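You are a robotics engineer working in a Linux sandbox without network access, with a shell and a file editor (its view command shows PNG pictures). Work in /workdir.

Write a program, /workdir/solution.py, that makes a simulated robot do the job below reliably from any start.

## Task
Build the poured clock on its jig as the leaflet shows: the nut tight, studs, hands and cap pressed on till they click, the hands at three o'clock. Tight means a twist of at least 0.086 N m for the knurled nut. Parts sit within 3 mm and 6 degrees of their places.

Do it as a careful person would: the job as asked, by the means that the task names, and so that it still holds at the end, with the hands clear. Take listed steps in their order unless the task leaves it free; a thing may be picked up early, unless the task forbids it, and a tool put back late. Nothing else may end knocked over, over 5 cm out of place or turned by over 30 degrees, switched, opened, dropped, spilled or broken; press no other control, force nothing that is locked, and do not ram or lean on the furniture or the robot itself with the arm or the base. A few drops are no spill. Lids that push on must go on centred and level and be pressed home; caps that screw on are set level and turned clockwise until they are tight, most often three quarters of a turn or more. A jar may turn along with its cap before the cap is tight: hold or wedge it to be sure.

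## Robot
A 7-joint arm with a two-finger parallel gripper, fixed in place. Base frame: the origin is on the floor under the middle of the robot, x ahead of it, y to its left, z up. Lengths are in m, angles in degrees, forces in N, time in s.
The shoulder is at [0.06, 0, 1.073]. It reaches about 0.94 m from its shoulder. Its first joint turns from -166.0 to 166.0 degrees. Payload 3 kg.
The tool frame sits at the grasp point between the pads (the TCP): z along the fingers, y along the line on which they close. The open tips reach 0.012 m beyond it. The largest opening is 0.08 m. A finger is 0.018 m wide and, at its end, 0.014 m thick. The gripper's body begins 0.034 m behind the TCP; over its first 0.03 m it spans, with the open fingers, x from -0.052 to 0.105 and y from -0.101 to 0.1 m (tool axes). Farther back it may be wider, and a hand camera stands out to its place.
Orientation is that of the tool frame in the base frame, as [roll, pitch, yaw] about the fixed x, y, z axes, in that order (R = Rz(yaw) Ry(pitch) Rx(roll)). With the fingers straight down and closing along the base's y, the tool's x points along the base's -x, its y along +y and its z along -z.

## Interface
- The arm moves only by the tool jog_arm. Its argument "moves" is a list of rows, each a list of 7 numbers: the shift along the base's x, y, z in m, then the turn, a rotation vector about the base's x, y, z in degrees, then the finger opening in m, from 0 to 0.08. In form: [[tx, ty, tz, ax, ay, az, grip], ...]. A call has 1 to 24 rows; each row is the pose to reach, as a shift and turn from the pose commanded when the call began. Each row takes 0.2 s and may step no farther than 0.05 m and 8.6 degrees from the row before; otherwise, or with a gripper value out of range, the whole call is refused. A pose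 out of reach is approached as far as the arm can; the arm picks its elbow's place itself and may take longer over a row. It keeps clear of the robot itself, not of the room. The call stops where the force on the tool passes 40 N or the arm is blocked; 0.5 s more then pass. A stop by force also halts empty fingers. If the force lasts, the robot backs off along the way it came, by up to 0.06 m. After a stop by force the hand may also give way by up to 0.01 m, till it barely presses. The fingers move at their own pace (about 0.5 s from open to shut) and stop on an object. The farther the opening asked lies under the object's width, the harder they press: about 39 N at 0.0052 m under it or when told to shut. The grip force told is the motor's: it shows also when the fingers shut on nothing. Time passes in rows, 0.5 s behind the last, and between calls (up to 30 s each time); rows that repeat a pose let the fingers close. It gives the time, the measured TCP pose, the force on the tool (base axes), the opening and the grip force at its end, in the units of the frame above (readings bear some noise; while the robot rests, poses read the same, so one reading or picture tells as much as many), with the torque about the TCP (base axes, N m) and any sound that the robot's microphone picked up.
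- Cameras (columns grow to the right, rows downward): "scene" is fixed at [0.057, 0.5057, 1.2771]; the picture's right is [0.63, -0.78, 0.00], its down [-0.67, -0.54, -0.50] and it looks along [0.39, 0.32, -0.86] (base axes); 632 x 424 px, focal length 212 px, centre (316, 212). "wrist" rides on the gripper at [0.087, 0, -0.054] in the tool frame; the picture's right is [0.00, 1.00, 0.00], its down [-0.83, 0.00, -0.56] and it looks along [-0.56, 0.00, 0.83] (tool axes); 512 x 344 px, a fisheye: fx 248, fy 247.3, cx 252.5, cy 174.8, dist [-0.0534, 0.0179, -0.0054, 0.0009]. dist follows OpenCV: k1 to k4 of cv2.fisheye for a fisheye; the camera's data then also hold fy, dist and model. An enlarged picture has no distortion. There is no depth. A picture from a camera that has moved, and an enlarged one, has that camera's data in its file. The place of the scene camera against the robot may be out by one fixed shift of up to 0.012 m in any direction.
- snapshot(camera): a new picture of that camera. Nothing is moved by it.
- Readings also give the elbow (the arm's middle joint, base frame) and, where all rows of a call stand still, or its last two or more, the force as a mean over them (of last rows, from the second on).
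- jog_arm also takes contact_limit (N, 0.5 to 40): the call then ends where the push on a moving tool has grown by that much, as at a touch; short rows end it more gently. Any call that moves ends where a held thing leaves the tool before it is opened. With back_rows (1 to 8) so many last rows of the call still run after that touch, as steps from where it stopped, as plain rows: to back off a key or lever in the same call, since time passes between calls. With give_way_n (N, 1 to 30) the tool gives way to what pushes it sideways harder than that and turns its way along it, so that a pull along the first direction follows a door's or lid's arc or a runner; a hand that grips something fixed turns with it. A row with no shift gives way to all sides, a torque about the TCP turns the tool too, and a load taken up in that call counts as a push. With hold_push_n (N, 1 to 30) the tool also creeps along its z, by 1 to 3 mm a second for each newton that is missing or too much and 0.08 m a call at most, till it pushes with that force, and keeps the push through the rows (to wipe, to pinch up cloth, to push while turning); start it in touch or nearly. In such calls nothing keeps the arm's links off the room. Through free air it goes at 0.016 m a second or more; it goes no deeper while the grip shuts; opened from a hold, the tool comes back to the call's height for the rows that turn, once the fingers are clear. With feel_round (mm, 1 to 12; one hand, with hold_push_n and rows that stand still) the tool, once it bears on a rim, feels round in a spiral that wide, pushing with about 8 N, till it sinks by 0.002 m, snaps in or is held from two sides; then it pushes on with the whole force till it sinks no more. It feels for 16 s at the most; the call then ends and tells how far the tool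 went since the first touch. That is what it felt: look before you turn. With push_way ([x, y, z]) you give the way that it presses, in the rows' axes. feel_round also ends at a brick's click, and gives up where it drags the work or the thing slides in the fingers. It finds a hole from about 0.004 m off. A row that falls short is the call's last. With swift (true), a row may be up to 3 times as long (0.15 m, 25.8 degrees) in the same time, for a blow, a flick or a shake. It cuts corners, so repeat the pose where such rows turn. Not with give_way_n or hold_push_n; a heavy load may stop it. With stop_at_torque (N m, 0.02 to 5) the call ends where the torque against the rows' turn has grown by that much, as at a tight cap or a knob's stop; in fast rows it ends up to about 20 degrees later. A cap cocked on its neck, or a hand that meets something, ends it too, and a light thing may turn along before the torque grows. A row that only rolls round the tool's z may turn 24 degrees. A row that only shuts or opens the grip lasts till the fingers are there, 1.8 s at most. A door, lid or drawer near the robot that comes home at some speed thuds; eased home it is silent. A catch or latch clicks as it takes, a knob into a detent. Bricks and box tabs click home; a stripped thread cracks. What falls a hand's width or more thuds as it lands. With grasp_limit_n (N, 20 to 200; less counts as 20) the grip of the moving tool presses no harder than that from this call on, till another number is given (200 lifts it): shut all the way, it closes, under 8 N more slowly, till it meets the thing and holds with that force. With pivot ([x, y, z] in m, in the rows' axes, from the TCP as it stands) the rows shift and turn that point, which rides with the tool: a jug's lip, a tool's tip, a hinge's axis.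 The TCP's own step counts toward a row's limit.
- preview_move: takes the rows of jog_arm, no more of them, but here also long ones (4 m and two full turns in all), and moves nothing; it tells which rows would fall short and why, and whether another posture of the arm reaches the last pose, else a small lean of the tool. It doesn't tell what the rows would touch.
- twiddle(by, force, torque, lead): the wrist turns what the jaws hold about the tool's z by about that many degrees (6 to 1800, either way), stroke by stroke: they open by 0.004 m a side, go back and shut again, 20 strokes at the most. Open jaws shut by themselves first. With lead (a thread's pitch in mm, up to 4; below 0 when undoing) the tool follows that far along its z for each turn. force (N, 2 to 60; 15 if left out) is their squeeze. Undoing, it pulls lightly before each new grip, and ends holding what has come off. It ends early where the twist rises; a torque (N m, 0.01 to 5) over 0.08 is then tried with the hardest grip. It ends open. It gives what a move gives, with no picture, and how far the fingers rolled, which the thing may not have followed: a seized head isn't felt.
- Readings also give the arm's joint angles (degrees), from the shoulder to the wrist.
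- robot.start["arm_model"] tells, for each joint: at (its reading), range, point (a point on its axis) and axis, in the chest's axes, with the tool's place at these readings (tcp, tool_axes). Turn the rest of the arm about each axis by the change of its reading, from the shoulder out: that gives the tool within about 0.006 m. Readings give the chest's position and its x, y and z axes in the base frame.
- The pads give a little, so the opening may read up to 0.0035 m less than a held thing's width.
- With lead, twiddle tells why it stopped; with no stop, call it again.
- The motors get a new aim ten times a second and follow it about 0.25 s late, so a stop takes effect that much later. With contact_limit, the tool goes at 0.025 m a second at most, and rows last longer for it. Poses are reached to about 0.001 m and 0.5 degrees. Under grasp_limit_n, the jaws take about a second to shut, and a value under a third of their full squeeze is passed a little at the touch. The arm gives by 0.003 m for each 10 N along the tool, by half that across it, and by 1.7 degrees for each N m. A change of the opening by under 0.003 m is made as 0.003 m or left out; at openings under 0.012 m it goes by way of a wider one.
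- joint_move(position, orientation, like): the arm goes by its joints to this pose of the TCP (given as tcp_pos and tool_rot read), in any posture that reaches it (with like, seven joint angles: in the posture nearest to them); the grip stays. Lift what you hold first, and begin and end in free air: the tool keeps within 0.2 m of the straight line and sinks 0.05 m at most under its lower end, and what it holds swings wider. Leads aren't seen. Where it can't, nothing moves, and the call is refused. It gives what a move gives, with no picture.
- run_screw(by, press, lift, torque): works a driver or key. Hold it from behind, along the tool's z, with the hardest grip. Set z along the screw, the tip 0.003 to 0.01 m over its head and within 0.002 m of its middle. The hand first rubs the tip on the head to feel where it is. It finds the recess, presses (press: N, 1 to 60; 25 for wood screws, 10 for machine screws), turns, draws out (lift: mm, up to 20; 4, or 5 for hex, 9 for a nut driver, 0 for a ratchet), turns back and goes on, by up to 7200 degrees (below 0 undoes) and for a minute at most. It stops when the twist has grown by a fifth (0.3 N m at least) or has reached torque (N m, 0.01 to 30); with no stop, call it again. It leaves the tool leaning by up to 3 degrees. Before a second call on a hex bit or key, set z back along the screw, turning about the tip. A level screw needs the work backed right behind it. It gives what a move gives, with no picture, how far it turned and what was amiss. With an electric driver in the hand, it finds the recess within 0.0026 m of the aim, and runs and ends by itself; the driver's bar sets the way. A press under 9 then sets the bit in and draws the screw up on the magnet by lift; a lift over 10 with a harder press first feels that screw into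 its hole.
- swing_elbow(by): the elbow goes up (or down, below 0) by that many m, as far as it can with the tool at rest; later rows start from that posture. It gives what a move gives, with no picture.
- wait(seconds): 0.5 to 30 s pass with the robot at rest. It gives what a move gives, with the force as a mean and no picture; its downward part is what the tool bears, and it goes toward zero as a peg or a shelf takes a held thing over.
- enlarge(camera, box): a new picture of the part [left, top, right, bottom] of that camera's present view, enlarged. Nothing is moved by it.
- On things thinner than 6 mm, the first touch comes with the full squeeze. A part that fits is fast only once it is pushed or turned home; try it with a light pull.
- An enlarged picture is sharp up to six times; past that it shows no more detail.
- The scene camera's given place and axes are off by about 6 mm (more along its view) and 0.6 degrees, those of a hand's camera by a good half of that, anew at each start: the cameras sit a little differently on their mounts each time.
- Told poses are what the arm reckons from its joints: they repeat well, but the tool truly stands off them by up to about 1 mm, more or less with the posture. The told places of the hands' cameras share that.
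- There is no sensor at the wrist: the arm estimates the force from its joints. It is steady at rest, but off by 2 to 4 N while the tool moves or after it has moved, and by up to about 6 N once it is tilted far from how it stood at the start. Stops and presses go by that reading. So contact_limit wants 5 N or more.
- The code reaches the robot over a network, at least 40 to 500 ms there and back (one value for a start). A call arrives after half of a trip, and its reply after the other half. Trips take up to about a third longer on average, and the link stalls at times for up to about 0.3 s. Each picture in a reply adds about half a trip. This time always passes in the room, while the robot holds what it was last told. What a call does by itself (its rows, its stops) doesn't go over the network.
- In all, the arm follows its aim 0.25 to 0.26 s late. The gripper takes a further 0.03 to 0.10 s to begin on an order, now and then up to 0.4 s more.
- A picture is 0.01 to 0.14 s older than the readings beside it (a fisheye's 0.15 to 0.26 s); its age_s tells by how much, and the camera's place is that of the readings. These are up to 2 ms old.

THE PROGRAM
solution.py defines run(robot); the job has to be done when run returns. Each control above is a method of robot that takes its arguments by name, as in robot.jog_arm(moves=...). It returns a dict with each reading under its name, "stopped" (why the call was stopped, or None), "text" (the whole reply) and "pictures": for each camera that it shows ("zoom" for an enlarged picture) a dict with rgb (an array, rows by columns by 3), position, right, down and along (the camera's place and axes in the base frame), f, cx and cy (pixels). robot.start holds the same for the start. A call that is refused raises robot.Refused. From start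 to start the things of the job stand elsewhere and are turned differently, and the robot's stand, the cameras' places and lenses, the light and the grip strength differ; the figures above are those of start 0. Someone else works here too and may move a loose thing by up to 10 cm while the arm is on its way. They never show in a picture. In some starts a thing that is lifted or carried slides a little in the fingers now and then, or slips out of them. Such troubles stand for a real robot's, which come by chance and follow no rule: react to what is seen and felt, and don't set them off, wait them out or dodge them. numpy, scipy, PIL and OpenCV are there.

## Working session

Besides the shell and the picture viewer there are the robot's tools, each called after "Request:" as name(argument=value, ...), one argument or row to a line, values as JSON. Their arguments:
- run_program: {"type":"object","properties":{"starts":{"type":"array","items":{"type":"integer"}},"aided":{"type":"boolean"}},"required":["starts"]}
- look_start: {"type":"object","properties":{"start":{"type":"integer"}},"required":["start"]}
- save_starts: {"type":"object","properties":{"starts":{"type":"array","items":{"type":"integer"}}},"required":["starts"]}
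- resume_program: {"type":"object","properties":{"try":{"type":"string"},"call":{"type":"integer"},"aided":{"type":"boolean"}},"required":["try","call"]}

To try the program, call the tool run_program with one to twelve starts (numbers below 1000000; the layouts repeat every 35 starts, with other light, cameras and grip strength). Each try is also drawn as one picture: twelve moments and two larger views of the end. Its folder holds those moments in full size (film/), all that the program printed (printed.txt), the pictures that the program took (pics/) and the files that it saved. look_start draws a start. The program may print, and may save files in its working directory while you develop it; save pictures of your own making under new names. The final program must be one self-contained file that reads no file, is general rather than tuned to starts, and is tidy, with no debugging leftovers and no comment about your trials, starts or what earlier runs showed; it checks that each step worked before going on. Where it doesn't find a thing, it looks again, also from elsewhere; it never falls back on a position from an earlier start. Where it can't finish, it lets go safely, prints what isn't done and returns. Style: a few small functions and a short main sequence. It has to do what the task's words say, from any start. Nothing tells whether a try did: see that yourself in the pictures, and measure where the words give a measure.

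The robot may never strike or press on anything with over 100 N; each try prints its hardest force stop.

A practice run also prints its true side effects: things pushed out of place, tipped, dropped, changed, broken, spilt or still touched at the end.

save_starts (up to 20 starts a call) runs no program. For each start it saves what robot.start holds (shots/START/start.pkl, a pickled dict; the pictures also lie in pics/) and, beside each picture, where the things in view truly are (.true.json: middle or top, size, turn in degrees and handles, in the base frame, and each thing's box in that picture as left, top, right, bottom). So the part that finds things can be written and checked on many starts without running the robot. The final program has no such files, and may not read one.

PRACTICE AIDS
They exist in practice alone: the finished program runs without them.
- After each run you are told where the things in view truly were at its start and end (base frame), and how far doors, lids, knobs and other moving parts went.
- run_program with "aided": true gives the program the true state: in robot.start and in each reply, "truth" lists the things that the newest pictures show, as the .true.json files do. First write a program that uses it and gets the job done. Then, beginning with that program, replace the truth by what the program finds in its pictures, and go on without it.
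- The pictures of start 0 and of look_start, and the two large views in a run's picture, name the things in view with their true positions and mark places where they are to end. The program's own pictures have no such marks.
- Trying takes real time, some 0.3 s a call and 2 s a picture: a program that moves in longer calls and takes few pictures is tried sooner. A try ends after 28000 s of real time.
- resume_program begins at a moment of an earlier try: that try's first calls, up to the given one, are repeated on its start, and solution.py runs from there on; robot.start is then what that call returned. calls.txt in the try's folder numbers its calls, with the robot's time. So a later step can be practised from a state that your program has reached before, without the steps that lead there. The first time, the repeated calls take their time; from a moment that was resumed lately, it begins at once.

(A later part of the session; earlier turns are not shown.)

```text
[254 752]   fit examine gold stud inverted [74, 75] [0.6108 0.0348 0.7571] yaw 0.0 tilt 0.0 q 1.00 | true [-0.8  0.2 -2.1] yaw 91.0 tilt 0 z [0.747, 0.763]
[254 752]   grip at [ 0.215 -0.075  0.758] yaw 45 lean 0 shift 0 tips -1.5 w 0.015 clear [ 7. 15. 42. 49. 80.] over -231
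[256 763]   fit take gold stud [74, 75, 76] [0.6106 0.0351 0.7589] yaw 0.1 tilt 0.3 q 0.87 moved [-0.2  0.3  1. ] 0.3 | true [-0.6 -0.1 -3.9] yaw 91.0 tilt 0 z [0.747, 0.763]
[256 763]   fit take gold stud [76] [0.6105 0.0351 0.759 ] yaw 0.0 tilt 0.4 q 1.00 moved [-0.1 -0.   0.1] 0.0 | true [-0.5 -0.1 -4. ] yaw 91.0 tilt 0 z [0.747, 0.763]
[261 774]   fit look_at_held gold stud [77] [0.6824 0.1903 0.8114] yaw -45.0 tilt 0.5 q 0.71 moved [-0.3  0.6 -0.2] 0.4 | true [-0.4 -0.3 -3.4] yaw 46.0 tilt 0 z [0.799, 0.816]
[261 774]   held [-0.0675  0.5717 10.6313] w 0.0137 29.0 aim-pose [ 0.1611  0.0712 -0.0586] [13, 37, 4, 104, -4, 39, 19]
[263 778]    # jog_arm [0.6826, 0.1895, 0.8069] F [-1.0, -3.0, 0.8] w 0.0137 stopped in row 6: touch; the commanded pose now lies on the row's line 
[264 795]    # jog_arm [0.6854, 0.1909, 0.8016] F [-1.9, -3.6, 6.5] w 0.0139  {'the tool went since the first touch': [0.0018, 0.0015, -0.0052]}
[265 796]   lowered: tool-goal [0.    0.    1.369] F [-2.4, -5.3, 8.5]
[266 798]    # jog_arm [0.6861, 0.1908, 0.8009] F [-0.7, -5.6, 12.2] w 0.0139  
[267 799]    # jog_arm [0.6876, 0.1907, 0.7994] F [1.1, -4.3, 13.9] w 0.014  
[268 801]    # jog_arm [0.6883, 0.1903, 0.7974] F [1.9, -3.7, 15.1] w 0.014  
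[269 802]   pressed False [ 1.9   -1.3   -2.531]
[274 809]    # jog_arm [0.6815, 0.1903, 0.8146] F [-1.0, -1.7, 1.5] w 0.0 stopped in row 3: touch; the commanded pose now lies on the row's line 
[274 809]   touch 8.6
[275 812]    # jog_arm [0.6839, 0.1901, 0.8143] F [-4.7, -3.4, 21.9] w 0.0  
[276 813]    # jog_arm [0.6852, 0.1905, 0.8144] F [-3.9, -4.2, 25.9] w 0.0  
[277 815]    # jog_arm [0.686, 0.1902, 0.8145] F [-2.6, -4.2, 30.4] w 0.0  
[278 816]   pressed False [-0.5 -0.2  8.2]
Stopped at the stud at 3: the gold stud does not click. Not done: the stud at 3, the stud at 6, the stud at 9, the stud at 1, the stud at 2, the stud at 4, the stud at 5, the stud at 7, the stud at 8, the stud at 10, the stud at 11, the hour hand, the minute hand, the cap
[281 821] end

start 3: the program ran to its end; ended at 329 s after 172 calls; force stops 0; side effects: none; picture: runs/030_start3/film.png
truly, at the start (base frame, m): clock movement middle [0.475, 0.019, 0.769], turned 11.0 degrees; heart clock face middle [0.642, 0.358, 0.776], turned -73.0 degrees; rubber washer middle [0.488, -0.174, 0.758], turned 88.0 degrees; brass washer middle [0.486, -0.234, 0.758], turned 88.0 degrees; gold hour stud middle [0.594, 0.05, 0.748], turned 134.0 degrees; gold hour stud middle [0.555, -0.039, 0.755], turned 89.0 degrees; gold hour stud middle [0.554, -0.072, 0.755], turned 89.0 degrees; gold hour stud middle [0.554, -0.105, 0.755], turned 89.0 degrees; knurled nut middle [0.538, -0.176, 0.761], turned 88.0 degrees; hour hand middle [0.587, -0.189, 0.76], turned -92.0 degrees; minute hand middle [0.634, -0.244, 0.76], turned -92.0 degrees; centre cap middle [0.536, -0.236, 0.763], turned 88.0 degrees; parts board middle [0.571, -0.207, 0.75], turned -92.0 degrees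; stud rack middle [0.588, -0.056, 0.747], turned -91.0 degrees
truly, at the end (base frame, m): clock movement middle [0.645, 0.151, 0.787], turned -90.0 degrees; heart clock face middle [0.689, 0.369, 0.775], turned -68.0 degrees; rubber washer middle [0.634, 0.151, 0.775], turned 127.0 degrees; face rest middle [0.646, 0.356, 0.756], turned -68.0 degrees; clock leaflet middle [0.908, 0.127, 0.873], turned -94.0 degrees
 fit look_at_held rubber washer [55] [0.6351 0.1508 0.8321] yaw 45.0 tilt 1.8 q 0.90 moved [ 0.1 -0.1  0.4] 1.8 | true [-0.1 -0.8 -0.1] yaw 133.0 tilt 2 z [0.83, 0.834]
[144 277]   held [ 0.2877 -0.1663  8.5732] w 0.0262 6.5 aim-pose [ 0.052  -0.4506  0.6066] [31, 29, -16, 118, 14, 35, -10]
[146 282]   lowered: tool-goal [0.4337 0.0429 0.6355] F [-0.1, -0.5, 5.2]
[151 289]    # jog_arm [0.6353, 0.1507, 0.79] F [-1.0, 0.0, 2.4] w 0.0122 stopped in row 7: touch; the commanded pose now lies on the row's line 
[151 289]   touch 1.0
[151 289] == lay_face
[156 300]   fit find_face face [57] [0.6475 0.3604 0.7795] yaw -73.0 tilt 0.0 q 0.94 moved [-0.1 -0.5 -0.5] 2.0 | true [  0.5  -1.4 -23.5] yaw -67.0 tilt 0 z [0.74, 0.772]
[158 302]   fit ring_pose face [58] [0.6478 0.3605 0.7805] yaw -73.1 tilt 0.1 q 1.00 moved [0.3 0.  0.5] 0.1 | true [  0.2  -1.5 -24.5] yaw -67.0 tilt 0 z [0.74, 0.772]
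[162 319]    # jog_arm [0.581, 0.3412, 0.802] F [-0.6, 1.4, -0.3] w 0.0336  {'out of reach, approached as far as the arm can': 'row 13 (row 13: joint 6 at its end (1 is at the shoulder); short by 0.003 m and 3.0 degrees)'}
[163 320]    # jog_arm [0.5815, 0.3417, 0.8055] F [-0.8, 5.3, 4.8] w 0.0177  {'out of reach, approached as far as the arm can': 'row 1 (row 1: joint 6 at its end (1 is at the shoulder); short by 0.006 m and 5.0 degrees)'}
[164 321]    # jog_arm [0.5816, 0.3418, 0.8073] F [-0.2, 4.0, 5.5] w 0.017  {'out of reach, approached as far as the arm can': 'row 1 (row 1: joint 6 at its end (1 is at the shoulder); short by 0.006 m and 3.0 degrees)'}
[165 322]    # jog_arm [0.5815, 0.3418, 0.8084] F [0.1, 5.9, 3.6] w 0.0166  {'out of reach, approached as far as the arm can': 'row 1 (row 1: joint 6 at its end (1 is at the shoulder); short by 0.016 m and 3.0 degrees)'}
[167 322]   fit face_in_hand face [59, 60] [0.5839 0.3422 0.8075] yaw -72.4 tilt 40.3 q 0.09 moved [ 2.4  0.4 -0.9] 1.2 
[168 323]    # jog_arm [0.5802, 0.3383, 0.8099] F [0.5, 6.8, 5.1] w 0.0161  {'out of reach, approached as far as the arm can': 'row 2 (row 2: joint 6 at its end (1 is at the shoulder); short by 0.006 m and 1.0 degrees)'}
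Stopped at the face: row 1 steps farther than a row can; nothing moved. Not done: the face, seating the face, the brass washer, the nut, the stud at 12, the stud at 3, the stud at 6, the stud at 9, the stud at 1, the stud at 2, the stud at 4, the stud at 5, the stud at 7, the stud at 8, the stud at 10, the stud at 11, the hour hand, the minute hand, the cap
[171 329] end

start 4: the program ran to its end; ended at 558 s after 241 calls; force stops 0; side effects: none; picture: runs/030_start4/film.png
truly, at the start (base frame, m): clock movement middle [0.121, 0.428, 0.769], turned -97.0 degrees; heart clock face middle [0.042, 0.677, 0.776], turned -68.0 degrees; rubber washer middle [0.406, 0.125, 0.758], turned 136.0 degrees; brass washer middle [0.45, 0.084, 0.758], turned 136.0 degrees; gold hour stud middle [0.362, 0.353, 0.755], turned 136.0 degrees; gold hour stud middle [0.305, 0.348, 0.748], turned -1.0 degrees; gold hour stud middle [0.409, 0.307, 0.755], turned 136.0 degrees; gold hour stud middle [0.433, 0.284, 0.755], turned 136.0 degrees; white hour stud middle [0.467, 0.416, 0.748], turned -48.0 degrees; white hour stud middle [0.408, 0.354, 0.755], turned 136.0 degrees; white hour stud middle [0.442, 0.451, 0.748], turned 103.0 degrees; white hour stud middle [0.456, 0.308, 0.755], turned 136.0 degrees; white hour stud middle [0.381, 0.437, 0.748], turned -50.0 degrees; white hour stud middle [0.408, 0.554, 0.748], turned -112.0 degrees; knurled nut middle [0.441, 0.161, 0.761], turned 136.0 degrees; hour hand middle [0.484, 0.189, 0.76], turned -44.0 degrees
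truly, at the end (base frame, m): clock movement middle [0.254, 0.519, 0.792], turned -45.0 degrees; heart clock face middle [0.242, 0.508, 0.787], turned -48.0 degrees; gold hour stud middle [0.362, 0.353, 0.755], turned 136.0 degrees; white hour stud middle [0.467, 0.416, 0.748], turned -48.0 degrees; white hour stud middle [0.408, 0.354, 0.755], turned 136.0 degrees; white hour stud middle [0.442, 0.451, 0.748], turned 103.0 degrees; white hour stud middle [0.385, 0.377, 0.755], turned -140.0 degrees; white hour stud middle [0.386, 0.33, 0.755], turned -127.0 degrees; knurled nut middle [0.441, 0.161, 0.761], turned 136.0 degrees; hour hand middle [0.484, 0.189, 0.76], turned -44.0 degrees; minute hand middle [0.556, 0.187, 0.76], turned -44.0 degrees; stud rack middle [0.42, 0.342, 0.747], turned -44.0 degrees; clock leaflet middle [0.519, 0.651, 0.873], turned -46.0 degrees; face rest middle [0.046, 0.678, 0.756], turned -63.0 degrees
]   lowered: tool-goal [-0.0103 -0.1613 -0.2926] F [-0.4, -0.6, 0.3]
[183 441] == put_washer rubber washer
[191 450]   fit examine rubber washer upright [63, 64] [0.4066 0.1253 0.7579] yaw -0.1 tilt 0.0 q 1.00 | true [-0.6 -0.3  0.1] yaw 136.0 tilt 0 z [0.757, 0.76]
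[191 450]   grip at [ 0.349 -0.157  0.758] yaw -45 lean 0 shift 0 tips -3.0 w 0.028 clear [196. 182. 126. 203. 138.] over -407
[193 454]   fit take rubber washer [63, 64, 65] [0.4064 0.1251 0.7579] yaw -0.2 tilt 0.2 q 0.95 moved [-0.1 -0.2  0. ] 0.3 | true [-0.4 -0.1  0.1] yaw 136.0 tilt 0 z [0.757, 0.76]
[193 454]   fit take rubber washer [65] [0.4064 0.125  0.7579] yaw -0.2 tilt 0.2 q 1.00 moved [-0. -0. -0.] 0.1 | true [-0.4 -0.   0.1] yaw 136.0 tilt 0 z [0.757, 0.76]
[198 464]   fit look_at_held rubber washer [66] [0.2735 0.4849 0.8331] yaw 45.1 tilt 0.3 q 0.98 moved [ 0.5 -0.1  0.3] 0.3 | true [-0.5  0.1  0.9] yaw -179.0 tilt 0 z [0.832, 0.835]
[198 464]   held [ 0.1074 -0.4639  9.227 ] w 0.0271 16.3 aim-pose [-0.2325 -0.3977 -0.2485] [32, 23, 33, 130, -24, 32, 38]
[200 469]   lowered: tool-goal [ 0.4328 -0.3399 -0.027 ] F [-1.7, 0.2, 1.2]
[205 475]    # jog_arm [0.2731, 0.4843, 0.789] F [-1.6, -0.9, 0.8] w 0.0122 stopped in row 8: touch; the commanded pose now lies on the row's line 
[205 475]   touch 0.0
[205 475] == lay_face
[210 488]   fit find_face face [68] [0.048  0.6788 0.778 ] yaw -68.4 tilt 0.0 q 0.96 moved [ 1.6 -1.3 -2. ] 1.6 | true [-6.  -1.8 -2. ] yaw -68.0 tilt 0 z [0.772, 0.78]
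[212 490]   fit ring_pose face [69] [0.048  0.6792 0.7801] yaw -68.5 tilt 0.1 q 1.00 moved [0.1 0.4 0.1] 0.1 | true [-6.  -2.2 -4.1] yaw -68.0 tilt 0 z [0.772, 0.78]
[221 516]   fit face_in_hand face [70, 71] [0.2134 0.428  0.8608] yaw -47.0 tilt 10.6 q 0.89 moved [-0.8  0.9  0.5] 1.3 
[226 532] == measure_face
[230 540]   fit ring_pose face [72, 73] [0.272  0.4833 0.7888] yaw -45.3 tilt 3.0 q 0.98 moved [0.4 0.7 0.8] 3.0 | true [-5.  -4.3 -3.8] yaw -45.0 tilt 3 z [0.776, 0.795]
[234 546]    # jog_arm [0.2467, 0.4547, 0.8142] F [0.8, 0.3, 1.1] w 0.0038 stopped in row 2: touch; the commanded pose now lies on the row's line 
[234 546]   touch 17.2
Stopped at seating the face: the face does not show where it should. Not done: seating the face, the brass washer, the nut, the stud at 12, the stud at 3, the stud at 6, the stud at 9, the stud at 1, the stud at 2, the stud at 4, the stud at 5, the stud at 7, the stud at 8, the stud at 10, the stud at 11, the hour hand, the minute hand, the cap
[241 558] end

start 6: the program ran to its end; ended at 19 s after 10 calls; force stops 0; side effects: none; picture: runs/030_start6/film.png
truly, at the start (base frame, m): clock movement middle [0.472, 0.307, 0.769], turned 146.0 degrees; heart clock face middle [0.578, 0.503, 0.776], turned -91.0 degrees; rubber washer middle [0.45, -0.115, 0.758], turned 87.0 degrees; brass washer middle [0.447, -0.175, 0.758], turned 87.0 degrees; gold hour stud middle [0.496, 0.092, 0.748], turned 155.0 degrees; gold hour stud middle [0.593, 0.099, 0.748], turned -41.0 degrees; gold hour stud middle [0.622, -0.017, 0.755], turned 90.0 degrees; gold hour stud middle [0.622, -0.05, 0.755], turned 90.0 degrees; knurled nut middle [0.5, -0.118, 0.761], turned 87.0 degrees; hour hand middle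 [0.55, -0.132, 0.76], turned -93.0 degrees; minute hand middle [0.595, -0.188, 0.76], turned -93.0 degrees; centre cap middle [0.497, -0.178, 0.763], turned 87.0 degrees; face rest middle [0.584, 0.503, 0.756], turned -85.0 degrees
truly, at the end (base frame, m): clock movement middle [0.472, 0.307, 0.769], turned 146.0 degrees; heart clock face middle [0.578, 0.503, 0.776], turned -91.0 degrees; rubber washer middle [0.45, -0.115, 0.758], turned 87.0 degrees; brass washer middle [0.447, -0.175, 0.758], turned 87.0 degrees; gold hour stud middle [0.496, 0.092, 0.748], turned 155.0 degrees; gold hour stud middle [0.593, 0.099, 0.748], turned -41.0 degrees; gold hour stud middle [0.622, -0.017, 0.755], turned 90.0 degrees; gold hour stud middle [0.622, -0.05, 0.755], turned 90.0 degrees; white hour stud middle [0.686, 0.109, 0.748], turned -121.0 degrees; white hour stud middle [0.733, 0.074, 0.748], turned 153.0 degrees; white hour stud middle [0.655, -0.016, 0.755], turned 90.0 degrees; white hour stud middle [0.655, -0.049, 0.755], turned 90.0 degrees; white hour stud middle [0.767, 0.06, 0.748], turned 139.0 degrees; white hour stud middle [0.688, 0.017, 0.755], turned 90.0 degrees; white hour stud middle [0.746, 0.02, 0.748], turned -25.0 degrees; white hour stud middle [0.688, -0.049, 0.755], turned 90.0 degrees
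[0 0] == look_round
Stopped at the look round: the jig was not found. Not done: the look round, the movement, clearing the jig, the rubber washer, the face, seating the face, the brass washer, the nut, the stud at 12, the stud at 3, the stud at 6, the stud at 9, the stud at 1, the stud at 2, the stud at 4, the stud at 5, the stud at 7, the stud at 8, the stud at 10, the stud at 11, the hour hand, the minute hand, the cap
[10 18] end

start 7: the program ran to its end; ended at 446 s after 185 calls; force stops 0; side effects: none; picture: runs/030_start7/film.png
truly, at the start (base frame, m): clock movement middle [0.512, 0.185, 0.769], turned 95.0 degrees; heart clock face middle [0.669, 0.442, 0.776], turned -100.0 degrees; rubber washer middle [0.629, -0.188, 0.758], turned 99.0 degrees; brass washer middle [0.638, -0.247, 0.758], turned 99.0 degrees; gold hour stud middle [0.703, 0.055, 0.748], turned 119.0 degrees; gold hour stud middle [0.658, -0.034, 0.755], turned 95.0 degrees; gold hour stud middle [0.661, -0.067, 0.755], turned 95.0 degrees; knurled nut middle [0.679, -0.181, 0.761], turned 99.0 degrees; hour hand middle [0.73, -0.185, 0.76], turned -81.0 degrees; minute hand middle [0.786, -0.23, 0.76], turned -81.0 degrees; stud rack middle [0.692, -0.047, 0.747], turned -85.0 degrees
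truly, at the end (base frame, m): clock movement middle [0.665, 0.148, 0.792], turned -106.0 degrees; heart clock face middle [0.649, 0.153, 0.789], turned -107.0 degrees; rubber washer middle [0.655, 0.151, 0.781], turned 128.0 degrees; gold hour stud middle [0.688, 0.002, 0.755], turned 15.0 degrees; gold hour stud middle [0.658, -0.035, 0.755], turned 96.0 degrees; gold hour stud middle [0.661, -0.067, 0.755], turned 95.0 degrees; gold hour stud middle [0.663, -0.1, 0.755], turned 95.0 degrees; white hour stud middle [0.823, -0.006, 0.748], turned -12.0 degrees; white hour stud middle [0.691, -0.031, 0.755], turned 95.0 degrees; white hour stud middle [0.789, 0.003, 0.748], turned 177.0 degrees; white hour stud middle [0.696, -0.097, 0.755], turned 95.0 degrees; white hour stud middle [0.655, -0.001, 0.762], turned -125.0 degrees; white hour stud middle [0.694, -0.064, 0.755], turned 37.0 degrees; white hour stud middle [0.796, -0.078, 0.748], turned 13.0 degrees; white hour stud middle [0.729, -0.094, 0.755], turned 95.0 degrees; stud rack middle [0.692, -0.047, 0.747], turned -85.0 degrees
  lowered: tool-goal [-0.0902  0.1323  0.6267] F [-0.9, -2.9, -0.2]
[132 316] == put_washer rubber washer
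[138 326]   fit examine rubber washer upright [52, 53] [ 0.6296 -0.1884  0.7573] yaw 0.1 tilt 0.0 q 1.00 | true [-0.6  0.4  0.7] yaw 99.0 tilt 0 z [0.757, 0.76]
[138 326]   grip at [ 0.339 -0.055  0.757] yaw -30 lean 8 shift -5 tips -2.3 w 0.028 clear [160. 152. 110. 132. 105.] over -160
[140 331]   fit take rubber washer [52, 53, 54] [ 0.6296 -0.1884  0.7576] yaw 0.4 tilt 0.3 q 1.00 moved [-0.   0.   0.4] 0.4 | true [-0.6  0.4  0.4] yaw 99.0 tilt 0 z [0.757, 0.76]
[140 331]   fit take rubber washer [54] [ 0.6297 -0.1884  0.7575] yaw 0.4 tilt 0.3 q 1.00 moved [ 0.1 -0.  -0.1] 0.1 | true [-0.7  0.4  0.5] yaw 99.0 tilt 0 z [0.757, 0.76]
[145 342]   fit look_at_held rubber washer [55] [0.6858 0.15   0.8331] yaw 45.0 tilt 1.5 q 0.91 moved [0.2 0.1 0.7] 1.4 | true [-0.8 -0.   0.9] yaw 143.0 tilt 2 z [0.832, 0.836]
[145 342]   held [-4.4321  0.0186  8.873 ] w 0.0268 18.1 aim-pose [-0.4569 -0.4268  0.1284] [5, 37, 9, 99, -7, 52, 3]
[147 348]   lowered: tool-goal [-0.113  -0.7147  0.1045] F [-1.0, -2.0, 0.0]
[152 357]   touch -0.2
[152 357] == lay_face
[157 370]   fit find_face face [57] [0.6748 0.4404 0.778 ] yaw -100.0 tilt 0.0 q 0.97 moved [-0.1  0.1 -2. ] 0.0 | true [  0.2  -0.4 -22. ] yaw -94.0 tilt 0 z [0.74, 0.772]
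[159 374]   fit ring_pose face [58] [0.6747 0.4405 0.7802] yaw -100.1 tilt 0.1 q 1.00 moved [-0.1  0.   0.2] 0.1 | true [  0.3  -0.5 -24.2] yaw -94.0 tilt 0 z [0.74, 0.772]
[168 402]   fit face_in_hand face [59, 60] [0.6028 0.1502 0.8608] yaw -91.7 tilt 10.2 q 0.94 moved [-0.6  1.2  0.1] 1.4 
[173 420] == measure_face
[177 431]   fit ring_pose face [61, 62] [0.684  0.1498 0.7886] yaw -90.0 tilt 2.7 q 0.99 moved [0.  0.4 0.6] 2.7 | true [-6.   0.2 -3.6] yaw -90.0 tilt 3 z [0.776, 0.795]
[181 438]    # jog_arm [0.6453, 0.148, 0.8151] F [-2.0, -1.4, 0.8] w 0.004 stopped in row 2: touch; the commanded pose now lies on the row's line 
[181 438]   touch 18.1
[183 442]    # jog_arm [0.6693, 0.1493, 0.8591] F [-1.8, -1.4, -0.9] w 0.0 stopped in row 5: the held thing left the tool; the commanded pose is  
Stopped at seating the face: it slipped out of the fingers. Not done: seating the face, the brass washer, the nut, the stud at 12, the stud at 3, the stud at 6, the stud at 9, the stud at 1, the stud at 2, the stud at 4, the stud at 5, the stud at 7, the stud at 8, the stud at 10, the stud at 11, the hour hand, the minute hand, the cap
[185 446] end

start 8: the program ran to its end; ended at 448 s after 217 calls; force stops 1, the hardest at 40 N; side effects: none; picture: runs/030_start8/film.png
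truly, at the start (base frame, m): clock movement middle [0.473, -0.116, 0.769], turned -158.0 degrees; heart clock face middle [0.725, -0.002, 0.776], turned -110.0 degrees; rubber washer middle [0.225, -0.34, 0.758], turned 48.0 degrees; gold hour stud middle [0.54, -0.322, 0.747], turned 45.0 degrees; gold hour stud middle [0.419, -0.338, 0.755], turned 47.0 degrees; gold hour stud middle [0.396, -0.362, 0.755], turned 47.0 degrees; gold hour stud middle [0.373, -0.386, 0.755], turned 47.0 degrees; white hour stud middle [0.531, -0.428, 0.748], turned -119.0 degrees; white hour stud middle [0.622, -0.373, 0.748], turned 93.0 degrees; white hour stud middle [0.42, -0.384, 0.755], turned 47.0 degrees; white hour stud middle [0.546, -0.489, 0.748], turned 93.0 degrees; white hour stud middle [0.489, -0.359, 0.755], turned 47.0 degrees; white hour stud middle [0.467, -0.383, 0.755], turned 47.0 degrees; white hour stud middle [0.454, -0.459, 0.748], turned -127.0 degrees; white hour stud middle [0.46, -0.513, 0.748], turned 37.0 degrees; knurled nut middle [0.263, -0.374, 0.761], turned 48.0 degrees
truly, at the end (base frame, m): clock movement middle [0.62, -0.222, 0.792], turned -135.0 degrees; heart clock face middle [0.609, -0.21, 0.787], turned -136.0 degrees; gold hour stud middle [0.466, -0.337, 0.755], turned 55.0 degrees; gold hour stud middle [0.419, -0.338, 0.755], turned 47.0 degrees; white hour stud middle [0.531, -0.428, 0.748], turned -119.0 degrees; white hour stud middle [0.442, -0.314, 0.755], turned -8.0 degrees; white hour stud middle [0.546, -0.489, 0.748], turned 93.0 degrees; white hour stud middle [0.489, -0.359, 0.755], turned 47.0 degrees; white hour stud middle [0.467, -0.383, 0.755], turned 47.0 degrees; clock leaflet middle [0.746, -0.476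, 0.873], turned -137.0 degrees; face rest middle [0.727, -0.003, 0.756], turned -104.0 degrees; stud rack middle [0.432, -0.372, 0.747], turned -134.0 degrees; parts board middle [0.268, -0.419, 0.75], turned -132.0 degrees
-0.0077  0.5898] F [-1.9, -1.6, 0.4]
[159 327] == put_washer rubber washer
[167 338]   fit examine rubber washer upright [60, 61] [ 0.2253 -0.3404  0.7578] yaw -0.1 tilt 0.0 q 1.00 | true [-0.3  0.4  0.2] yaw 48.0 tilt 0 z [0.757, 0.76]
[167 338]   grip at [ 0.331 -0.185  0.758] yaw -30 lean 0 shift 0 tips -3.0 w 0.028 clear [224. 210. 154. 231. 166.] over -398
[169 342]   fit take rubber washer [60, 61, 62] [ 0.2252 -0.3404  0.7583] yaw 0.0 tilt 0.5 q 1.00 moved [-0.   0.   0.5] 0.5 | true [-0.2  0.4 -0.3] yaw 48.0 tilt 0 z [0.757, 0.76]
[169 342]   fit take rubber washer [62] [ 0.2253 -0.3406  0.7582] yaw 0.0 tilt 0.4 q 1.00 moved [ 0.  -0.2 -0.1] 0.1 | true [-0.3  0.6 -0.2] yaw 48.0 tilt 0 z [0.757, 0.76]
[174 352]   fit look_at_held rubber washer [63] [ 0.5909 -0.2369  0.8323] yaw 30.0 tilt 0.1 q 0.92 moved [ 0.1  0.  -0. ] 0.1 | true [-0.9 -0.1  0.7] yaw 79.0 tilt 0 z [0.831, 0.834]
[174 352]   held [-0.159   0.077   9.1471] w 0.0267 14.8 aim-pose [-0.6217 -0.1069  0.1685] [-69, 36, 46, 118, -40, 42, 47]
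[176 357]   lowered: tool-goal [-0.1481  0.1266  0.3528] F [-1.4, 1.2, 2.3]
[181 364]    # jog_arm [0.5904, -0.237, 0.7893] F [-1.4, -0.9, 1.6] w 0.0115 stopped in row 9: touch; the commanded pose now lies on the row's line 
[181 364]   touch 0.3
[181 364] == lay_face
[186 376]   fit find_face face [65] [ 0.7302 -0.0038  0.7789] yaw -109.8 tilt 0.0 q 0.91 moved [ 0.9 -0.6 -1.1] 0.2 | true [-5.2  1.8 -2.9] yaw -110.0 tilt 0 z [0.772, 0.78]
[188 379]   fit ring_pose face [66] [ 0.7304 -0.0039  0.7805] yaw -109.9 tilt 0.1 q 1.00 moved [ 0.2 -0.2  0.5] 0.1 | true [-5.4  1.9 -4.5] yaw -110.0 tilt 0 z [0.772, 0.78]
[197 406]   fit face_in_hand face [67, 68] [ 0.5325 -0.1779  0.8603] yaw -135.9 tilt 10.2 q 0.90 moved [0.1 1.8 0.2] 1.0 
[202 421] == measure_face
[206 429]   fit ring_pose face [69, 70] [ 0.5893 -0.2364  0.789 ] yaw -134.9 tilt 2.8 q 1.00 moved [ 0.3 -0.4  1. ] 2.8 | true [-4.3  4.4 -3. ] yaw -135.0 tilt 3 z [0.776, 0.796]
[210 435]    # jog_arm [0.5613, -0.21, 0.814] F [-2.4, -0.2, 3.0] w 0.0039 stopped in row 2: touch; the commanded pose now lies on the row's line 
[210 435]   touch 17.0
Stopped at seating the face: the face does not show where it should. Not done: seating the face, the brass washer, the nut, the stud at 12, the stud at 3, the stud at 6, the stud at 9, the stud at 1, the stud at 2, the stud at 4, the stud at 5, the stud at 7, the stud at 8, the stud at 10, the stud at 11, the hour hand, the minute hand, the cap
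[217 448] end

start 9: the program ran to its end; ended at 260 s after 134 calls; force stops 0; side effects: none; picture: runs/030_start9/film.png
truly, at the start (base frame, m): clock movement middle [0.147, 0.443, 0.769], turned 146.0 degrees; heart clock face middle [0.112, 0.683, 0.776], turned -43.0 degrees; rubber washer middle [0.435, 0.231, 0.758], turned 136.0 degrees; brass washer middle [0.478, 0.189, 0.758], turned 136.0 degrees; gold hour stud middle [0.399, 0.493, 0.748], turned -77.0 degrees; gold hour stud middle [0.304, 0.361, 0.755], turned 100.0 degrees; gold hour stud middle [0.309, 0.328, 0.755], turned 100.0 degrees; gold hour stud middle [0.315, 0.296, 0.755], turned 100.0 degrees; white hour stud middle [0.436, 0.518, 0.748], turned -143.0 degrees; white hour stud middle [0.45, 0.552, 0.748], turned -102.0 degrees; white hour stud middle [0.505, 0.435, 0.748], turned -125.0 degrees; white hour stud middle [0.44, 0.428, 0.748], turned 67.0 degrees; white hour stud middle [0.444, 0.591, 0.748], turned 131.0 degrees; white hour stud middle [0.369, 0.372, 0.755], turned 100.0 degrees; white hour stud middle [0.375, 0.339, 0.755], turned 100.0 degrees; white hour stud middle [0.551, 0.49, 0.748], turned 51.0 degrees
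truly, at the end (base frame, m): clock movement middle [0.279, 0.562, 0.787], turned -45.0 degrees; heart clock face middle [0.269, 0.55, 0.802], turned -45.0 degrees; gold hour stud middle [0.304, 0.361, 0.755], turned 100.0 degrees; gold hour stud middle [0.309, 0.328, 0.755], turned 100.0 degrees; white hour stud middle [0.436, 0.518, 0.748], turned -143.0 degrees; white hour stud middle [0.45, 0.552, 0.748], turned -102.0 degrees; white hour stud middle [0.44, 0.428, 0.748], turned 67.0 degrees; white hour stud middle [0.444, 0.591, 0.748], turned 131.0 degrees; white hour stud middle [0.369, 0.372, 0.755], turned 100.0 degrees; knurled nut middle [0.469, 0.267, 0.761], turned 136.0 degrees; hour hand middle [0.512, 0.295, 0.76], turned -44.0 degrees; minute hand middle [0.584, 0.293, 0.76], turned -44.0 degrees; face rest middle [0.115, 0.684, 0.756], turned -39.0 degrees; clock leaflet middle [0.468, 0.748, 0.873], turned -46.0 degrees; stud rack middle [0.339, 0.35, 0.747], turned -80.0 degrees
.3  0.1 -3.3] yaw -77.0 tilt 0 z [0.74, 0.756]
[79 149]   fit look_at_held gold stud [32] [0.3469 0.3006 0.781 ] yaw -14.9 tilt 0.4 q 0.90 moved [ 0.1 -0.3  0.8] 0.3 | true [ 0.1  0.4 -4. ] yaw -92.0 tilt 0 z [0.769, 0.786]
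[79 149]   held [ 0.142  -0.3069  9.6049] w 0.014 28.3 aim-pose [0.2776 0.0838 0.27  ] [32, 16, 11, 152, -15, 13, 27]
[81 153]   lowered: tool-goal [0.0856 0.2875 0.1953] F [0.3, -0.5, 0.1]
[87 161] == put_washer rubber washer
[93 168]   fit examine rubber washer upright [36, 37] [0.4347 0.2306 0.7582] yaw -0.3 tilt 0.0 q 1.00 | true [ 0.3  0.4 -0.2] yaw 136.0 tilt 0 z [0.757, 0.76]
[93 168]   grip at [ 0.345 -0.113  0.758] yaw -30 lean 0 shift 0 tips -3.0 w 0.028 clear [200. 186. 130. 185. 142.] over -339
[95 172]   fit take rubber washer [36, 37, 38] [0.4347 0.2306 0.7585] yaw -0.2 tilt 0.2 q 1.00 moved [-0.  -0.   0.3] 0.2 | true [ 0.3  0.4 -0.5] yaw 136.0 tilt 0 z [0.757, 0.76]
[95 172]   fit take rubber washer [38] [0.4347 0.2306 0.7586] yaw -0.2 tilt 0.2 q 1.00 moved [-0.   0.   0.1] 0.0 | true [ 0.3  0.4 -0.6] yaw 136.0 tilt 0 z [0.757, 0.76]
[100 182]   fit look_at_held rubber washer [39] [0.2713 0.5545 0.833 ] yaw 45.1 tilt 0.3 q 0.90 moved [ 0.4 -0.1  0.2] 0.1 | true [0.7 0.5 0. ] yaw -178.0 tilt 0 z [0.831, 0.834]
[100 182]   held [-0.2165 -0.3689  9.507 ] w 0.0264 10.2 aim-pose [ 0.6173 -0.2375 -0.2282] [46, 30, 23, 117, -19, 37, 22]
[102 186]   lowered: tool-goal [-0.0721 -0.0594  0.3938] F [-0.1, -0.5, 0.7]
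[107 193]    # jog_arm [0.2715, 0.5551, 0.7893] F [0.8, 0.6, -0.2] w 0.0116 stopped in row 9: touch; the commanded pose now lies on the row's line 
[107 193]   touch 0.3
[107 193] == lay_face
[112 205]   fit find_face face [41] [0.1153 0.6868 0.7797] yaw -43.4 tilt 0.0 q 0.90 moved [-0.2  1.2 -0.3] 1.6 | true [-3.3 -3.8 -3.7] yaw -43.0 tilt 0 z [0.772, 0.78]
[114 207]   fit ring_pose face [42] [0.1155 0.6871 0.7806] yaw -43.5 tilt 0.2 q 1.00 moved [0.1 0.3 0.6] 0.2 | true [-3.5 -4.1 -4.6] yaw -43.0 tilt 0 z [0.772, 0.78]
[123 233]   fit face_in_hand face [43, 44] [0.212  0.4962 0.8614] yaw -45.7 tilt 10.0 q 0.87 moved [-1.9 -0.6  0.8] 0.8 
[128 248] == measure_face
Stopped at seating the face: the face does not show where it should. Not done: seating the face, the brass washer, the nut, the stud at 12, the stud at 3, the stud at 6, the stud at 9, the stud at 1, the stud at 2, the stud at 4, the stud at 5, the stud at 7, the stud at 8, the stud at 10, the stud at 11, the hour hand, the minute hand, the cap
[134 260] end

start 13: the program ran to its end; ended at 354 s after 174 calls; force stops 0; side effects: none; picture: runs/030_start13/film.png
truly, at the start (base frame, m): clock movement middle [0.104, 0.485, 0.769], turned -84.0 degrees; heart clock face middle [0.028, 0.738, 0.776], turned -83.0 degrees; rubber washer middle [0.344, 0.264, 0.758], turned 132.0 degrees; brass washer middle [0.384, 0.22, 0.758], turned 132.0 degrees; gold hour stud middle [0.275, 0.489, 0.748], turned -92.0 degrees; gold hour stud middle [0.267, 0.377, 0.748], turned -164.0 degrees; gold hour stud middle [0.333, 0.416, 0.748], turned -4.0 degrees; gold hour stud middle [0.404, 0.405, 0.755], turned 135.0 degrees; white hour stud middle [0.357, 0.498, 0.755], turned 135.0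 degrees; white hour stud middle [0.332, 0.555, 0.748], turned 167.0 degrees; white hour stud middle [0.404, 0.451, 0.755], turned 135.0 degrees; white hour stud middle [0.427, 0.428, 0.755], turned 135.0 degrees; white hour stud middle [0.371, 0.618, 0.748], turned 3.0 degrees; white hour stud middle [0.419, 0.573, 0.748], turned -138.0 degrees; white hour stud middle [0.427, 0.475, 0.755], turned 135.0 degrees; white hour stud middle [0.451, 0.451, 0.755], turned 135.0 degrees
truly, at the end (base frame, m): clock movement middle [0.244, 0.598, 0.787], turned -45.0 degrees; heart clock face middle [0.028, 0.738, 0.776], turned -83.0 degrees; rubber washer middle [0.344, 0.264, 0.758], turned 132.0 degrees; brass washer middle [0.384, 0.22, 0.758], turned 132.0 degrees; gold hour stud middle [0.358, 0.452, 0.755], turned 177.0 degrees; gold hour stud middle [0.267, 0.377, 0.748], turned -164.0 degrees; gold hour stud middle [0.333, 0.416, 0.748], turned -4.0 degrees; gold hour stud middle [0.404, 0.405, 0.755], turned 135.0 degrees; white hour stud middle [0.358, 0.498, 0.755], turned 135.0 degrees; white hour stud middle [0.334, 0.475, 0.755], turned 75.0 degrees; white hour stud middle [0.404, 0.452, 0.755], turned 135.0 degrees; white hour stud middle [0.428, 0.428, 0.755], turned 135.0 degrees; white hour stud middle [0.31, 0.658, 0.746], turned 15.0 degrees; white hour stud middle [0.419, 0.573, 0.748], turned -138.0 degrees; white hour stud middle [0.428, 0.475, 0.755], turned 135.0 degrees; white hour stud middle [0.451, 0.452, 0.755], turned 135.0 degrees
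 fit examine white stud lying [56, 57] [0.3092 0.6608 0.7469] yaw -76.0 tilt 0.0 q 0.92 | true [ 0.8 -2.8 -0.9] yaw 15.0 tilt 90 z [0.738, 0.754]
[144 281]   fit examine white stud inverted [56, 57] [0.309  0.6602 0.7458] yaw 0.0 tilt 0.0 q 0.56 | true [ 1.  -2.2  0.2] yaw 15.0 tilt 90 z [0.738, 0.754]
[144 281] == stand_up 
[150 304]   fit free_rack_hole hole [59, 60] [0.381  0.4282 0.754 ] yaw -0.0 tilt 0.0 q 1.00 moved [ 0.  -0.5 -0. ] 0.0 
[150 304]   grip at [0.001 0.101 0.747] yaw -31 lean 8 shift 4 tips 3.5 w 0.009 clear [-4.  5. 18. 21. 22.] over -58
[152 308]   fit take white stud(lying) [56, 57, 61] [0.3093 0.6613 0.746 ] yaw -75.0 tilt 0.0 q 0.75 moved [ 0.1  0.4 -0.9] 1.0 | true [ 0.7 -3.3  0. ] yaw 15.0 tilt 90 z [0.738, 0.754]
[152 308]   fit take white stud(lying) [61] [0.3093 0.6613 0.746 ] yaw -75.0 tilt 0.0 q 0.65 moved [-0. -0.  0.] 0.0 | true [ 0.7 -3.3 -0. ] yaw 15.0 tilt 90 z [0.738, 0.754]
[153 310]    # jog_arm [0.3161, 0.6633, 0.7697] F [-0.2, 0.6, 2.4] w 0.017 stopped in row 10: touch; the commanded pose now lies on the row's lin 
clear_studs: the fingers met something
[155 313] == clear_studs
[161 320]   fit examine white stud lying [63, 64] [0.3097 0.6614 0.7455] yaw -74.1 tilt 0.0 q 0.87 | true [ 0.3 -3.4  0.5] yaw 15.0 tilt 90 z [0.738, 0.754]
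[161 320] == stand_up 
[167 341]   fit free_rack_hole hole [66, 67] [0.3812 0.4282 0.7539] yaw -0.0 tilt 0.0 q 1.00 moved [ 0.2 -0.5 -0.1] 0.0 
[167 341]   grip at [0.001 0.102 0.746] yaw -29 lean 0 shift 5 tips 3.2 w 0.009 clear [-5.  4. 20. 21. 32.] over -74
[169 344]   fit take white stud(lying) [63, 64, 68] [0.3097 0.6614 0.7455] yaw -75.0 tilt 0.0 q 0.70 moved [0. 0. 0.] 1.0 | true [ 0.3 -3.4  0.5] yaw 15.0 tilt 90 z [0.738, 0.754]
[169 344]   fit take white stud(lying) [68] [0.3097 0.6614 0.7455] yaw -75.0 tilt 0.0 q 0.56 moved [ 0. -0.  0.] 0.0 | true [ 0.3 -3.4  0.5] yaw 15.0 tilt 90 z [0.738, 0.754]
[170 347]    # jog_arm [0.3139, 0.6633, 0.7705] F [0.6, -0.3, 1.6] w 0.017 stopped in row 11: touch; the commanded pose now lies on the row's lin 
clear_studs: the fingers met something
Stopped at clearing the jig: clear_studs failed again and again. Not done: clearing the jig, the rubber washer, the face, seating the face, the brass washer, the nut, the stud at 12, the stud at 3, the stud at 6, the stud at 9, the stud at 1, the stud at 2, the stud at 4, the stud at 5, the stud at 7, the stud at 8, the stud at 10, the stud at 11, the hour hand, the minute hand, the cap
[174 354] end

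start 14: the program ran to its end; ended at 413 s after 169 calls; force stops 1, the hardest at 45 N; side effects: none; picture: runs/030_start14/film.png
truly, at the start (base frame, m): clock movement middle [0.118, 0.392, 0.769], turned 76.0 degrees; heart clock face middle [0.072, 0.693, 0.776], turned -45.0 degrees; rubber washer middle [0.473, 0.228, 0.758], turned 136.0 degrees; brass washer middle [0.516, 0.186, 0.758], turned 136.0 degrees; gold hour stud middle [0.362, 0.355, 0.755], turned 136.0 degrees; gold hour stud middle [0.416, 0.521, 0.748], turned 50.0 degrees; gold hour stud middle [0.41, 0.309, 0.755], turned 136.0 degrees; gold hour stud middle [0.434, 0.286, 0.755], turned 136.0 degrees; white hour stud middle [0.385, 0.378, 0.755], turned 136.0 degrees; white hour stud middle [0.462, 0.438, 0.748], turned 56.0 degrees; white hour stud middle [0.433, 0.333, 0.755], turned 136.0 degrees; white hour stud middle [0.457, 0.31, 0.755], turned 136.0 degrees; white hour stud middle [0.435, 0.492, 0.748], turned 160.0 degrees; knurled nut middle [0.507, 0.264, 0.761], turned 136.0 degrees; hour hand middle [0.55, 0.292, 0.76], turned -44.0 degrees; minute hand middle [0.623, 0.289, 0.76], turned -44.0 degrees
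truly, at the end (base frame, m): clock movement middle [0.256, 0.514, 0.792], turned -45.0 degrees; heart clock face middle [0.244, 0.503, 0.787], turned -45.0 degrees; gold hour stud middle [0.362, 0.355, 0.755], turned 136.0 degrees; gold hour stud middle [0.385, 0.332, 0.755], turned -1.0 degrees; white hour stud middle [0.385, 0.378, 0.755], turned 136.0 degrees; white hour stud middle [0.462, 0.438, 0.748], turned 56.0 degrees; white hour stud middle [0.435, 0.492, 0.748], turned 160.0 degrees; clock leaflet middle [0.48, 0.653, 0.873], turned -40.0 degrees; stud rack middle [0.421, 0.344, 0.747], turned -44.0 degrees; face rest middle [0.075, 0.695, 0.756], turned -41.0 degrees
upright [42, 43] [0.4725 0.2277 0.7579] yaw -0.1 tilt 0.0 q 1.00 | true [0.5 0.3 0.1] yaw 136.0 tilt 0 z [0.757, 0.76]
[119 293]   grip at [ 0.322 -0.04   0.758] yaw -30 lean 0 shift 0 tips -3.0 w 0.028 clear [152. 141. 101. 139. 108.] over -309
[121 297]   fit take rubber washer [42, 43, 44] [0.4725 0.2276 0.7583] yaw 0.3 tilt 0.6 q 1.00 moved [-0.  -0.1  0.4] 0.7 | true [ 0.5  0.4 -0.3] yaw 136.0 tilt 0 z [0.757, 0.76]
[121 297]   fit take rubber washer [44] [0.4726 0.2277 0.7582] yaw 0.3 tilt 0.6 q 1.00 moved [ 0.2  0.  -0.1] 0.1 | true [ 0.4  0.3 -0.2] yaw 136.0 tilt 0 z [0.757, 0.76]
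[126 308]   fit look_at_held rubber washer [45] [0.2727 0.4837 0.8324] yaw 30.1 tilt 0.6 q 0.88 moved [ 0.2  0.3 -0. ] 0.6 | true [-0.7  0.3 -0.4] yaw 166.0 tilt 0 z [0.831, 0.834]
[126 308]   held [0.1716 0.0687 9.0068] w 0.0264 12.0 aim-pose [ 0.1295 -0.2845  0.0668] [42, 21, 23, 131, -16, 30, 32]
[128 314]   lowered: tool-goal [-0.121  -0.0127 -0.3081] F [-1.5, 0.9, -0.2]
[133 322]    # jog_arm [0.273, 0.4832, 0.7888] F [-2.8, 0.4, 0.5] w 0.0124 stopped in row 9: touch; the commanded pose now lies on the row's line 
[133 322]   touch -0.2
[133 322] == lay_face
[138 335]   fit find_face face [47] [0.077  0.697  0.7779] yaw -45.0 tilt 0.0 q 0.93 moved [-0.3  0.9 -2.1] 0.0 | true [-5.  -4.  -1.9] yaw -45.0 tilt 0 z [0.772, 0.78]
[140 338]   fit ring_pose face [48] [0.0771 0.697  0.7802] yaw -45.1 tilt 0.0 q 0.98 moved [0.1 0.1 0.2] 0.2 | true [-5.1 -4.  -4.2] yaw -45.0 tilt 0 z [0.772, 0.78]
[149 366]   fit face_in_hand face [49, 50] [0.214  0.425  0.8608] yaw -44.9 tilt 10.2 q 0.89 moved [-0.9 -0.  -0.1] 0.2 
[154 383] == measure_face
[158 392]   fit ring_pose face [51, 52] [0.2721 0.4825 0.7889] yaw -46.5 tilt 2.5 q 0.95 moved [0.4 0.4 0.9] 2.5 | true [-4.1 -3.5 -3.9] yaw -46.0 tilt 3 z [0.776, 0.795]
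[161 398]    # jog_arm [0.2562, 0.4639, 0.8253] F [0.0, 1.2, -0.9] w 0.0074 stopped in row 1: the force on the tool passed its limit at 45 N (the  
[162 399]    # jog_arm [0.2567, 0.4648, 0.8264] F [-1.8, 0.8, -0.6] w 0.0019 stopped in row 2: touch; the commanded pose now lies on the row's line 
[162 399]   touch 29.4
Stopped at seating the face: the face does not show where it should. Not done: seating the face, the brass washer, the nut, the stud at 12, the stud at 3, the stud at 6, the stud at 9, the stud at 1, the stud at 2, the stud at 4, the stud at 5, the stud at 7, the stud at 8, the stud at 10, the stud at 11, the hour hand, the minute hand, the cap
[169 413] end

start 17: the program ran to its end; ended at 737 s after 471 calls; force stops 0; side effects: none; picture: runs/030_start17/film.png
truly, at the start (base frame, m): clock movement middle [0.168, 0.56, 0.769], turned -135.0 degrees; heart clock face middle [0.078, 0.813, 0.776], turned -58.0 degrees; rubber washer middle [0.373, 0.331, 0.758], turned 130.0 degrees; brass washer middle [0.412, 0.286, 0.758], turned 130.0 degrees; gold hour stud middle [0.297, 0.571, 0.748], turned 83.0 degrees; gold hour stud middle [0.356, 0.612, 0.747], turned 45.0 degrees; gold hour stud middle [0.325, 0.465, 0.748], turned -166.0 degrees; gold hour stud middle [0.439, 0.511, 0.755], turned 135.0 degrees; white hour stud middle [0.375, 0.758, 0.748], turned -110.0 degrees; white hour stud middle [0.416, 0.581, 0.755], turned 135.0 degrees; white hour stud middle [0.439, 0.558, 0.755], turned 135.0 degrees; white hour stud middle [0.46, 0.705, 0.748], turned 41.0 degrees; white hour stud middle [0.403, 0.675, 0.748], turned 130.0 degrees; white hour stud middle [0.463, 0.581, 0.755], turned 135.0 degrees; white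 hour stud middle [0.483, 0.661, 0.748], turned 34.0 degrees; knurled nut middle [0.411, 0.364, 0.761], turned 130.0 degrees
truly, at the end (base frame, m): clock movement middle [0.279, 0.703, 0.787], turned -45.0 degrees; heart clock face middle [0.078, 0.813, 0.776], turned -58.0 degrees; rubber washer middle [0.373, 0.331, 0.758], turned 130.0 degrees; gold hour stud middle [0.16, 0.57, 0.748], turned 69.0 degrees; gold hour stud middle [0.354, 0.613, 0.748], turned 46.0 degrees; gold hour stud middle [0.325, 0.465, 0.748], turned -166.0 degrees; gold hour stud middle [0.439, 0.511, 0.755], turned 135.0 degrees; white hour stud middle [0.44, 0.604, 0.755], turned 85.0 degrees; white hour stud middle [0.416, 0.581, 0.755], turned 135.0 degrees; white hour stud middle [0.439, 0.558, 0.755], turned 135.0 degrees; white hour stud middle [0.529, 0.594, 0.748], turned -125.0 degrees; white hour stud middle [0.46, 0.705, 0.748], turned 41.0 degrees; white hour stud middle [0.37, 0.581, 0.755], turned 55.0 degrees; white hour stud middle [0.463, 0.581, 0.755], turned 135.0 degrees; white hour stud middle [0.483, 0.661, 0.748], turned 34.0 degrees; knurled nut middle [0.411, 0.364, 0.761], turned 130.0 degrees
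]   fit free_rack_hole hole [195, 196] [0.3925 0.6039 0.7539] yaw -0.0 tilt 0.0 q 0.66 moved [ 0.9 -0.6 -0.1] 0.0 
[449 648]   fit free_rack_hole hole [197, 198] [0.3929 0.6045 0.7538] yaw 0.0 tilt 0.0 q 0.92 moved [ 0.3 -0.  -0.2] 0.0 
[449 648]   grip at [ 0.121 -0.003  0.747] yaw 94 lean 0 shift 2 tips -5.5 w 0.015 clear [ 3.  8. 17. 20. 56.] over -104
[451 652]   fit take gold stud(lying) [154, 155, 199] [0.3559 0.6093 0.7482] yaw 136.2 tilt 0.6 q 0.68 moved [-0.6 -0.8  1. ] 3.2 | true [-1.9  2.7 -0.2] yaw 45.0 tilt 90 z [0.739, 0.756]
[451 652]   fit take gold stud(lying) [199] [0.3558 0.6093 0.7481] yaw 136.3 tilt 0.6 q 0.75 moved [-0.1  0.  -0.1] 0.1 | true [-1.8  2.7 -0.1] yaw 45.0 tilt 90 z [0.739, 0.756]
[456 664]   fit look_at_held gold stud(lying) [200] [0.1492 0.5724 0.7626] yaw 31.3 tilt 0.1 q 0.57 moved [-0.2  0.3 -0.2] 0.3 | true [ 3.8  1.6 -0.6] yaw -60.0 tilt 90 z [0.754, 0.77]
[456 664]   held [2.0922 0.3763 6.9874] w 0.0138 28.7 aim-pose [-0.1169 -0.2472 -0.2234] [68, 36, 12, 118, -16, 27, 60]
[458 667]    # jog_arm [0.1527, 0.5764, 0.7693] F [-1.0, 0.7, 3.1] w 0.0138 stopped in row 5: touch; the commanded pose now lies on the row's line 
[459 684]    # jog_arm [0.1524, 0.5756, 0.7687] F [1.0, -0.4, 8.3] w 0.0138  {'the tool went since the first touch': [-0.0009, -0.0017, -0.0005]}
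[460 685]    # jog_arm [0.1525, 0.5757, 0.7691] F [1.1, -0.2, 4.4] w 0.0138 stopped in row 3: touch; the commanded pose now lies on the row's line 
[461 702]    # jog_arm [0.1518, 0.5772, 0.769] F [-1.1, -0.8, 8.5] w 0.0138  {'the tool went since the first touch': [-0.0005, 0.0023, -0.0001]}
[462 703]    # jog_arm [0.1521, 0.5769, 0.7692] F [-1.0, 1.4, 4.7] w 0.0138 stopped in row 3: touch; the commanded pose now lies on the row's line 
[463 720]    # jog_arm [0.1496, 0.5738, 0.7679] F [-0.3, -0.4, 6.8] w 0.0138  {'the tool went since the first touch': [-0.0014, -0.003, -0.0011]}
[464 721]    # jog_arm [0.1495, 0.574, 0.768] F [-1.2, 0.4, 5.3] w 0.0138 stopped in row 3: touch; the commanded pose now lies on the row's line 
clear_studs: it did not find its way in
Stopped at clearing the jig: clear_studs failed again and again. Not done: clearing the jig, the rubber washer, the face, seating the face, the brass washer, the nut, the stud at 12, the stud at 3, the stud at 6, the stud at 9, the stud at 1, the stud at 2, the stud at 4, the stud at 5, the stud at 7, the stud at 8, the stud at 10, the stud at 11, the hour hand, the minute hand, the cap
[471 737] end
```

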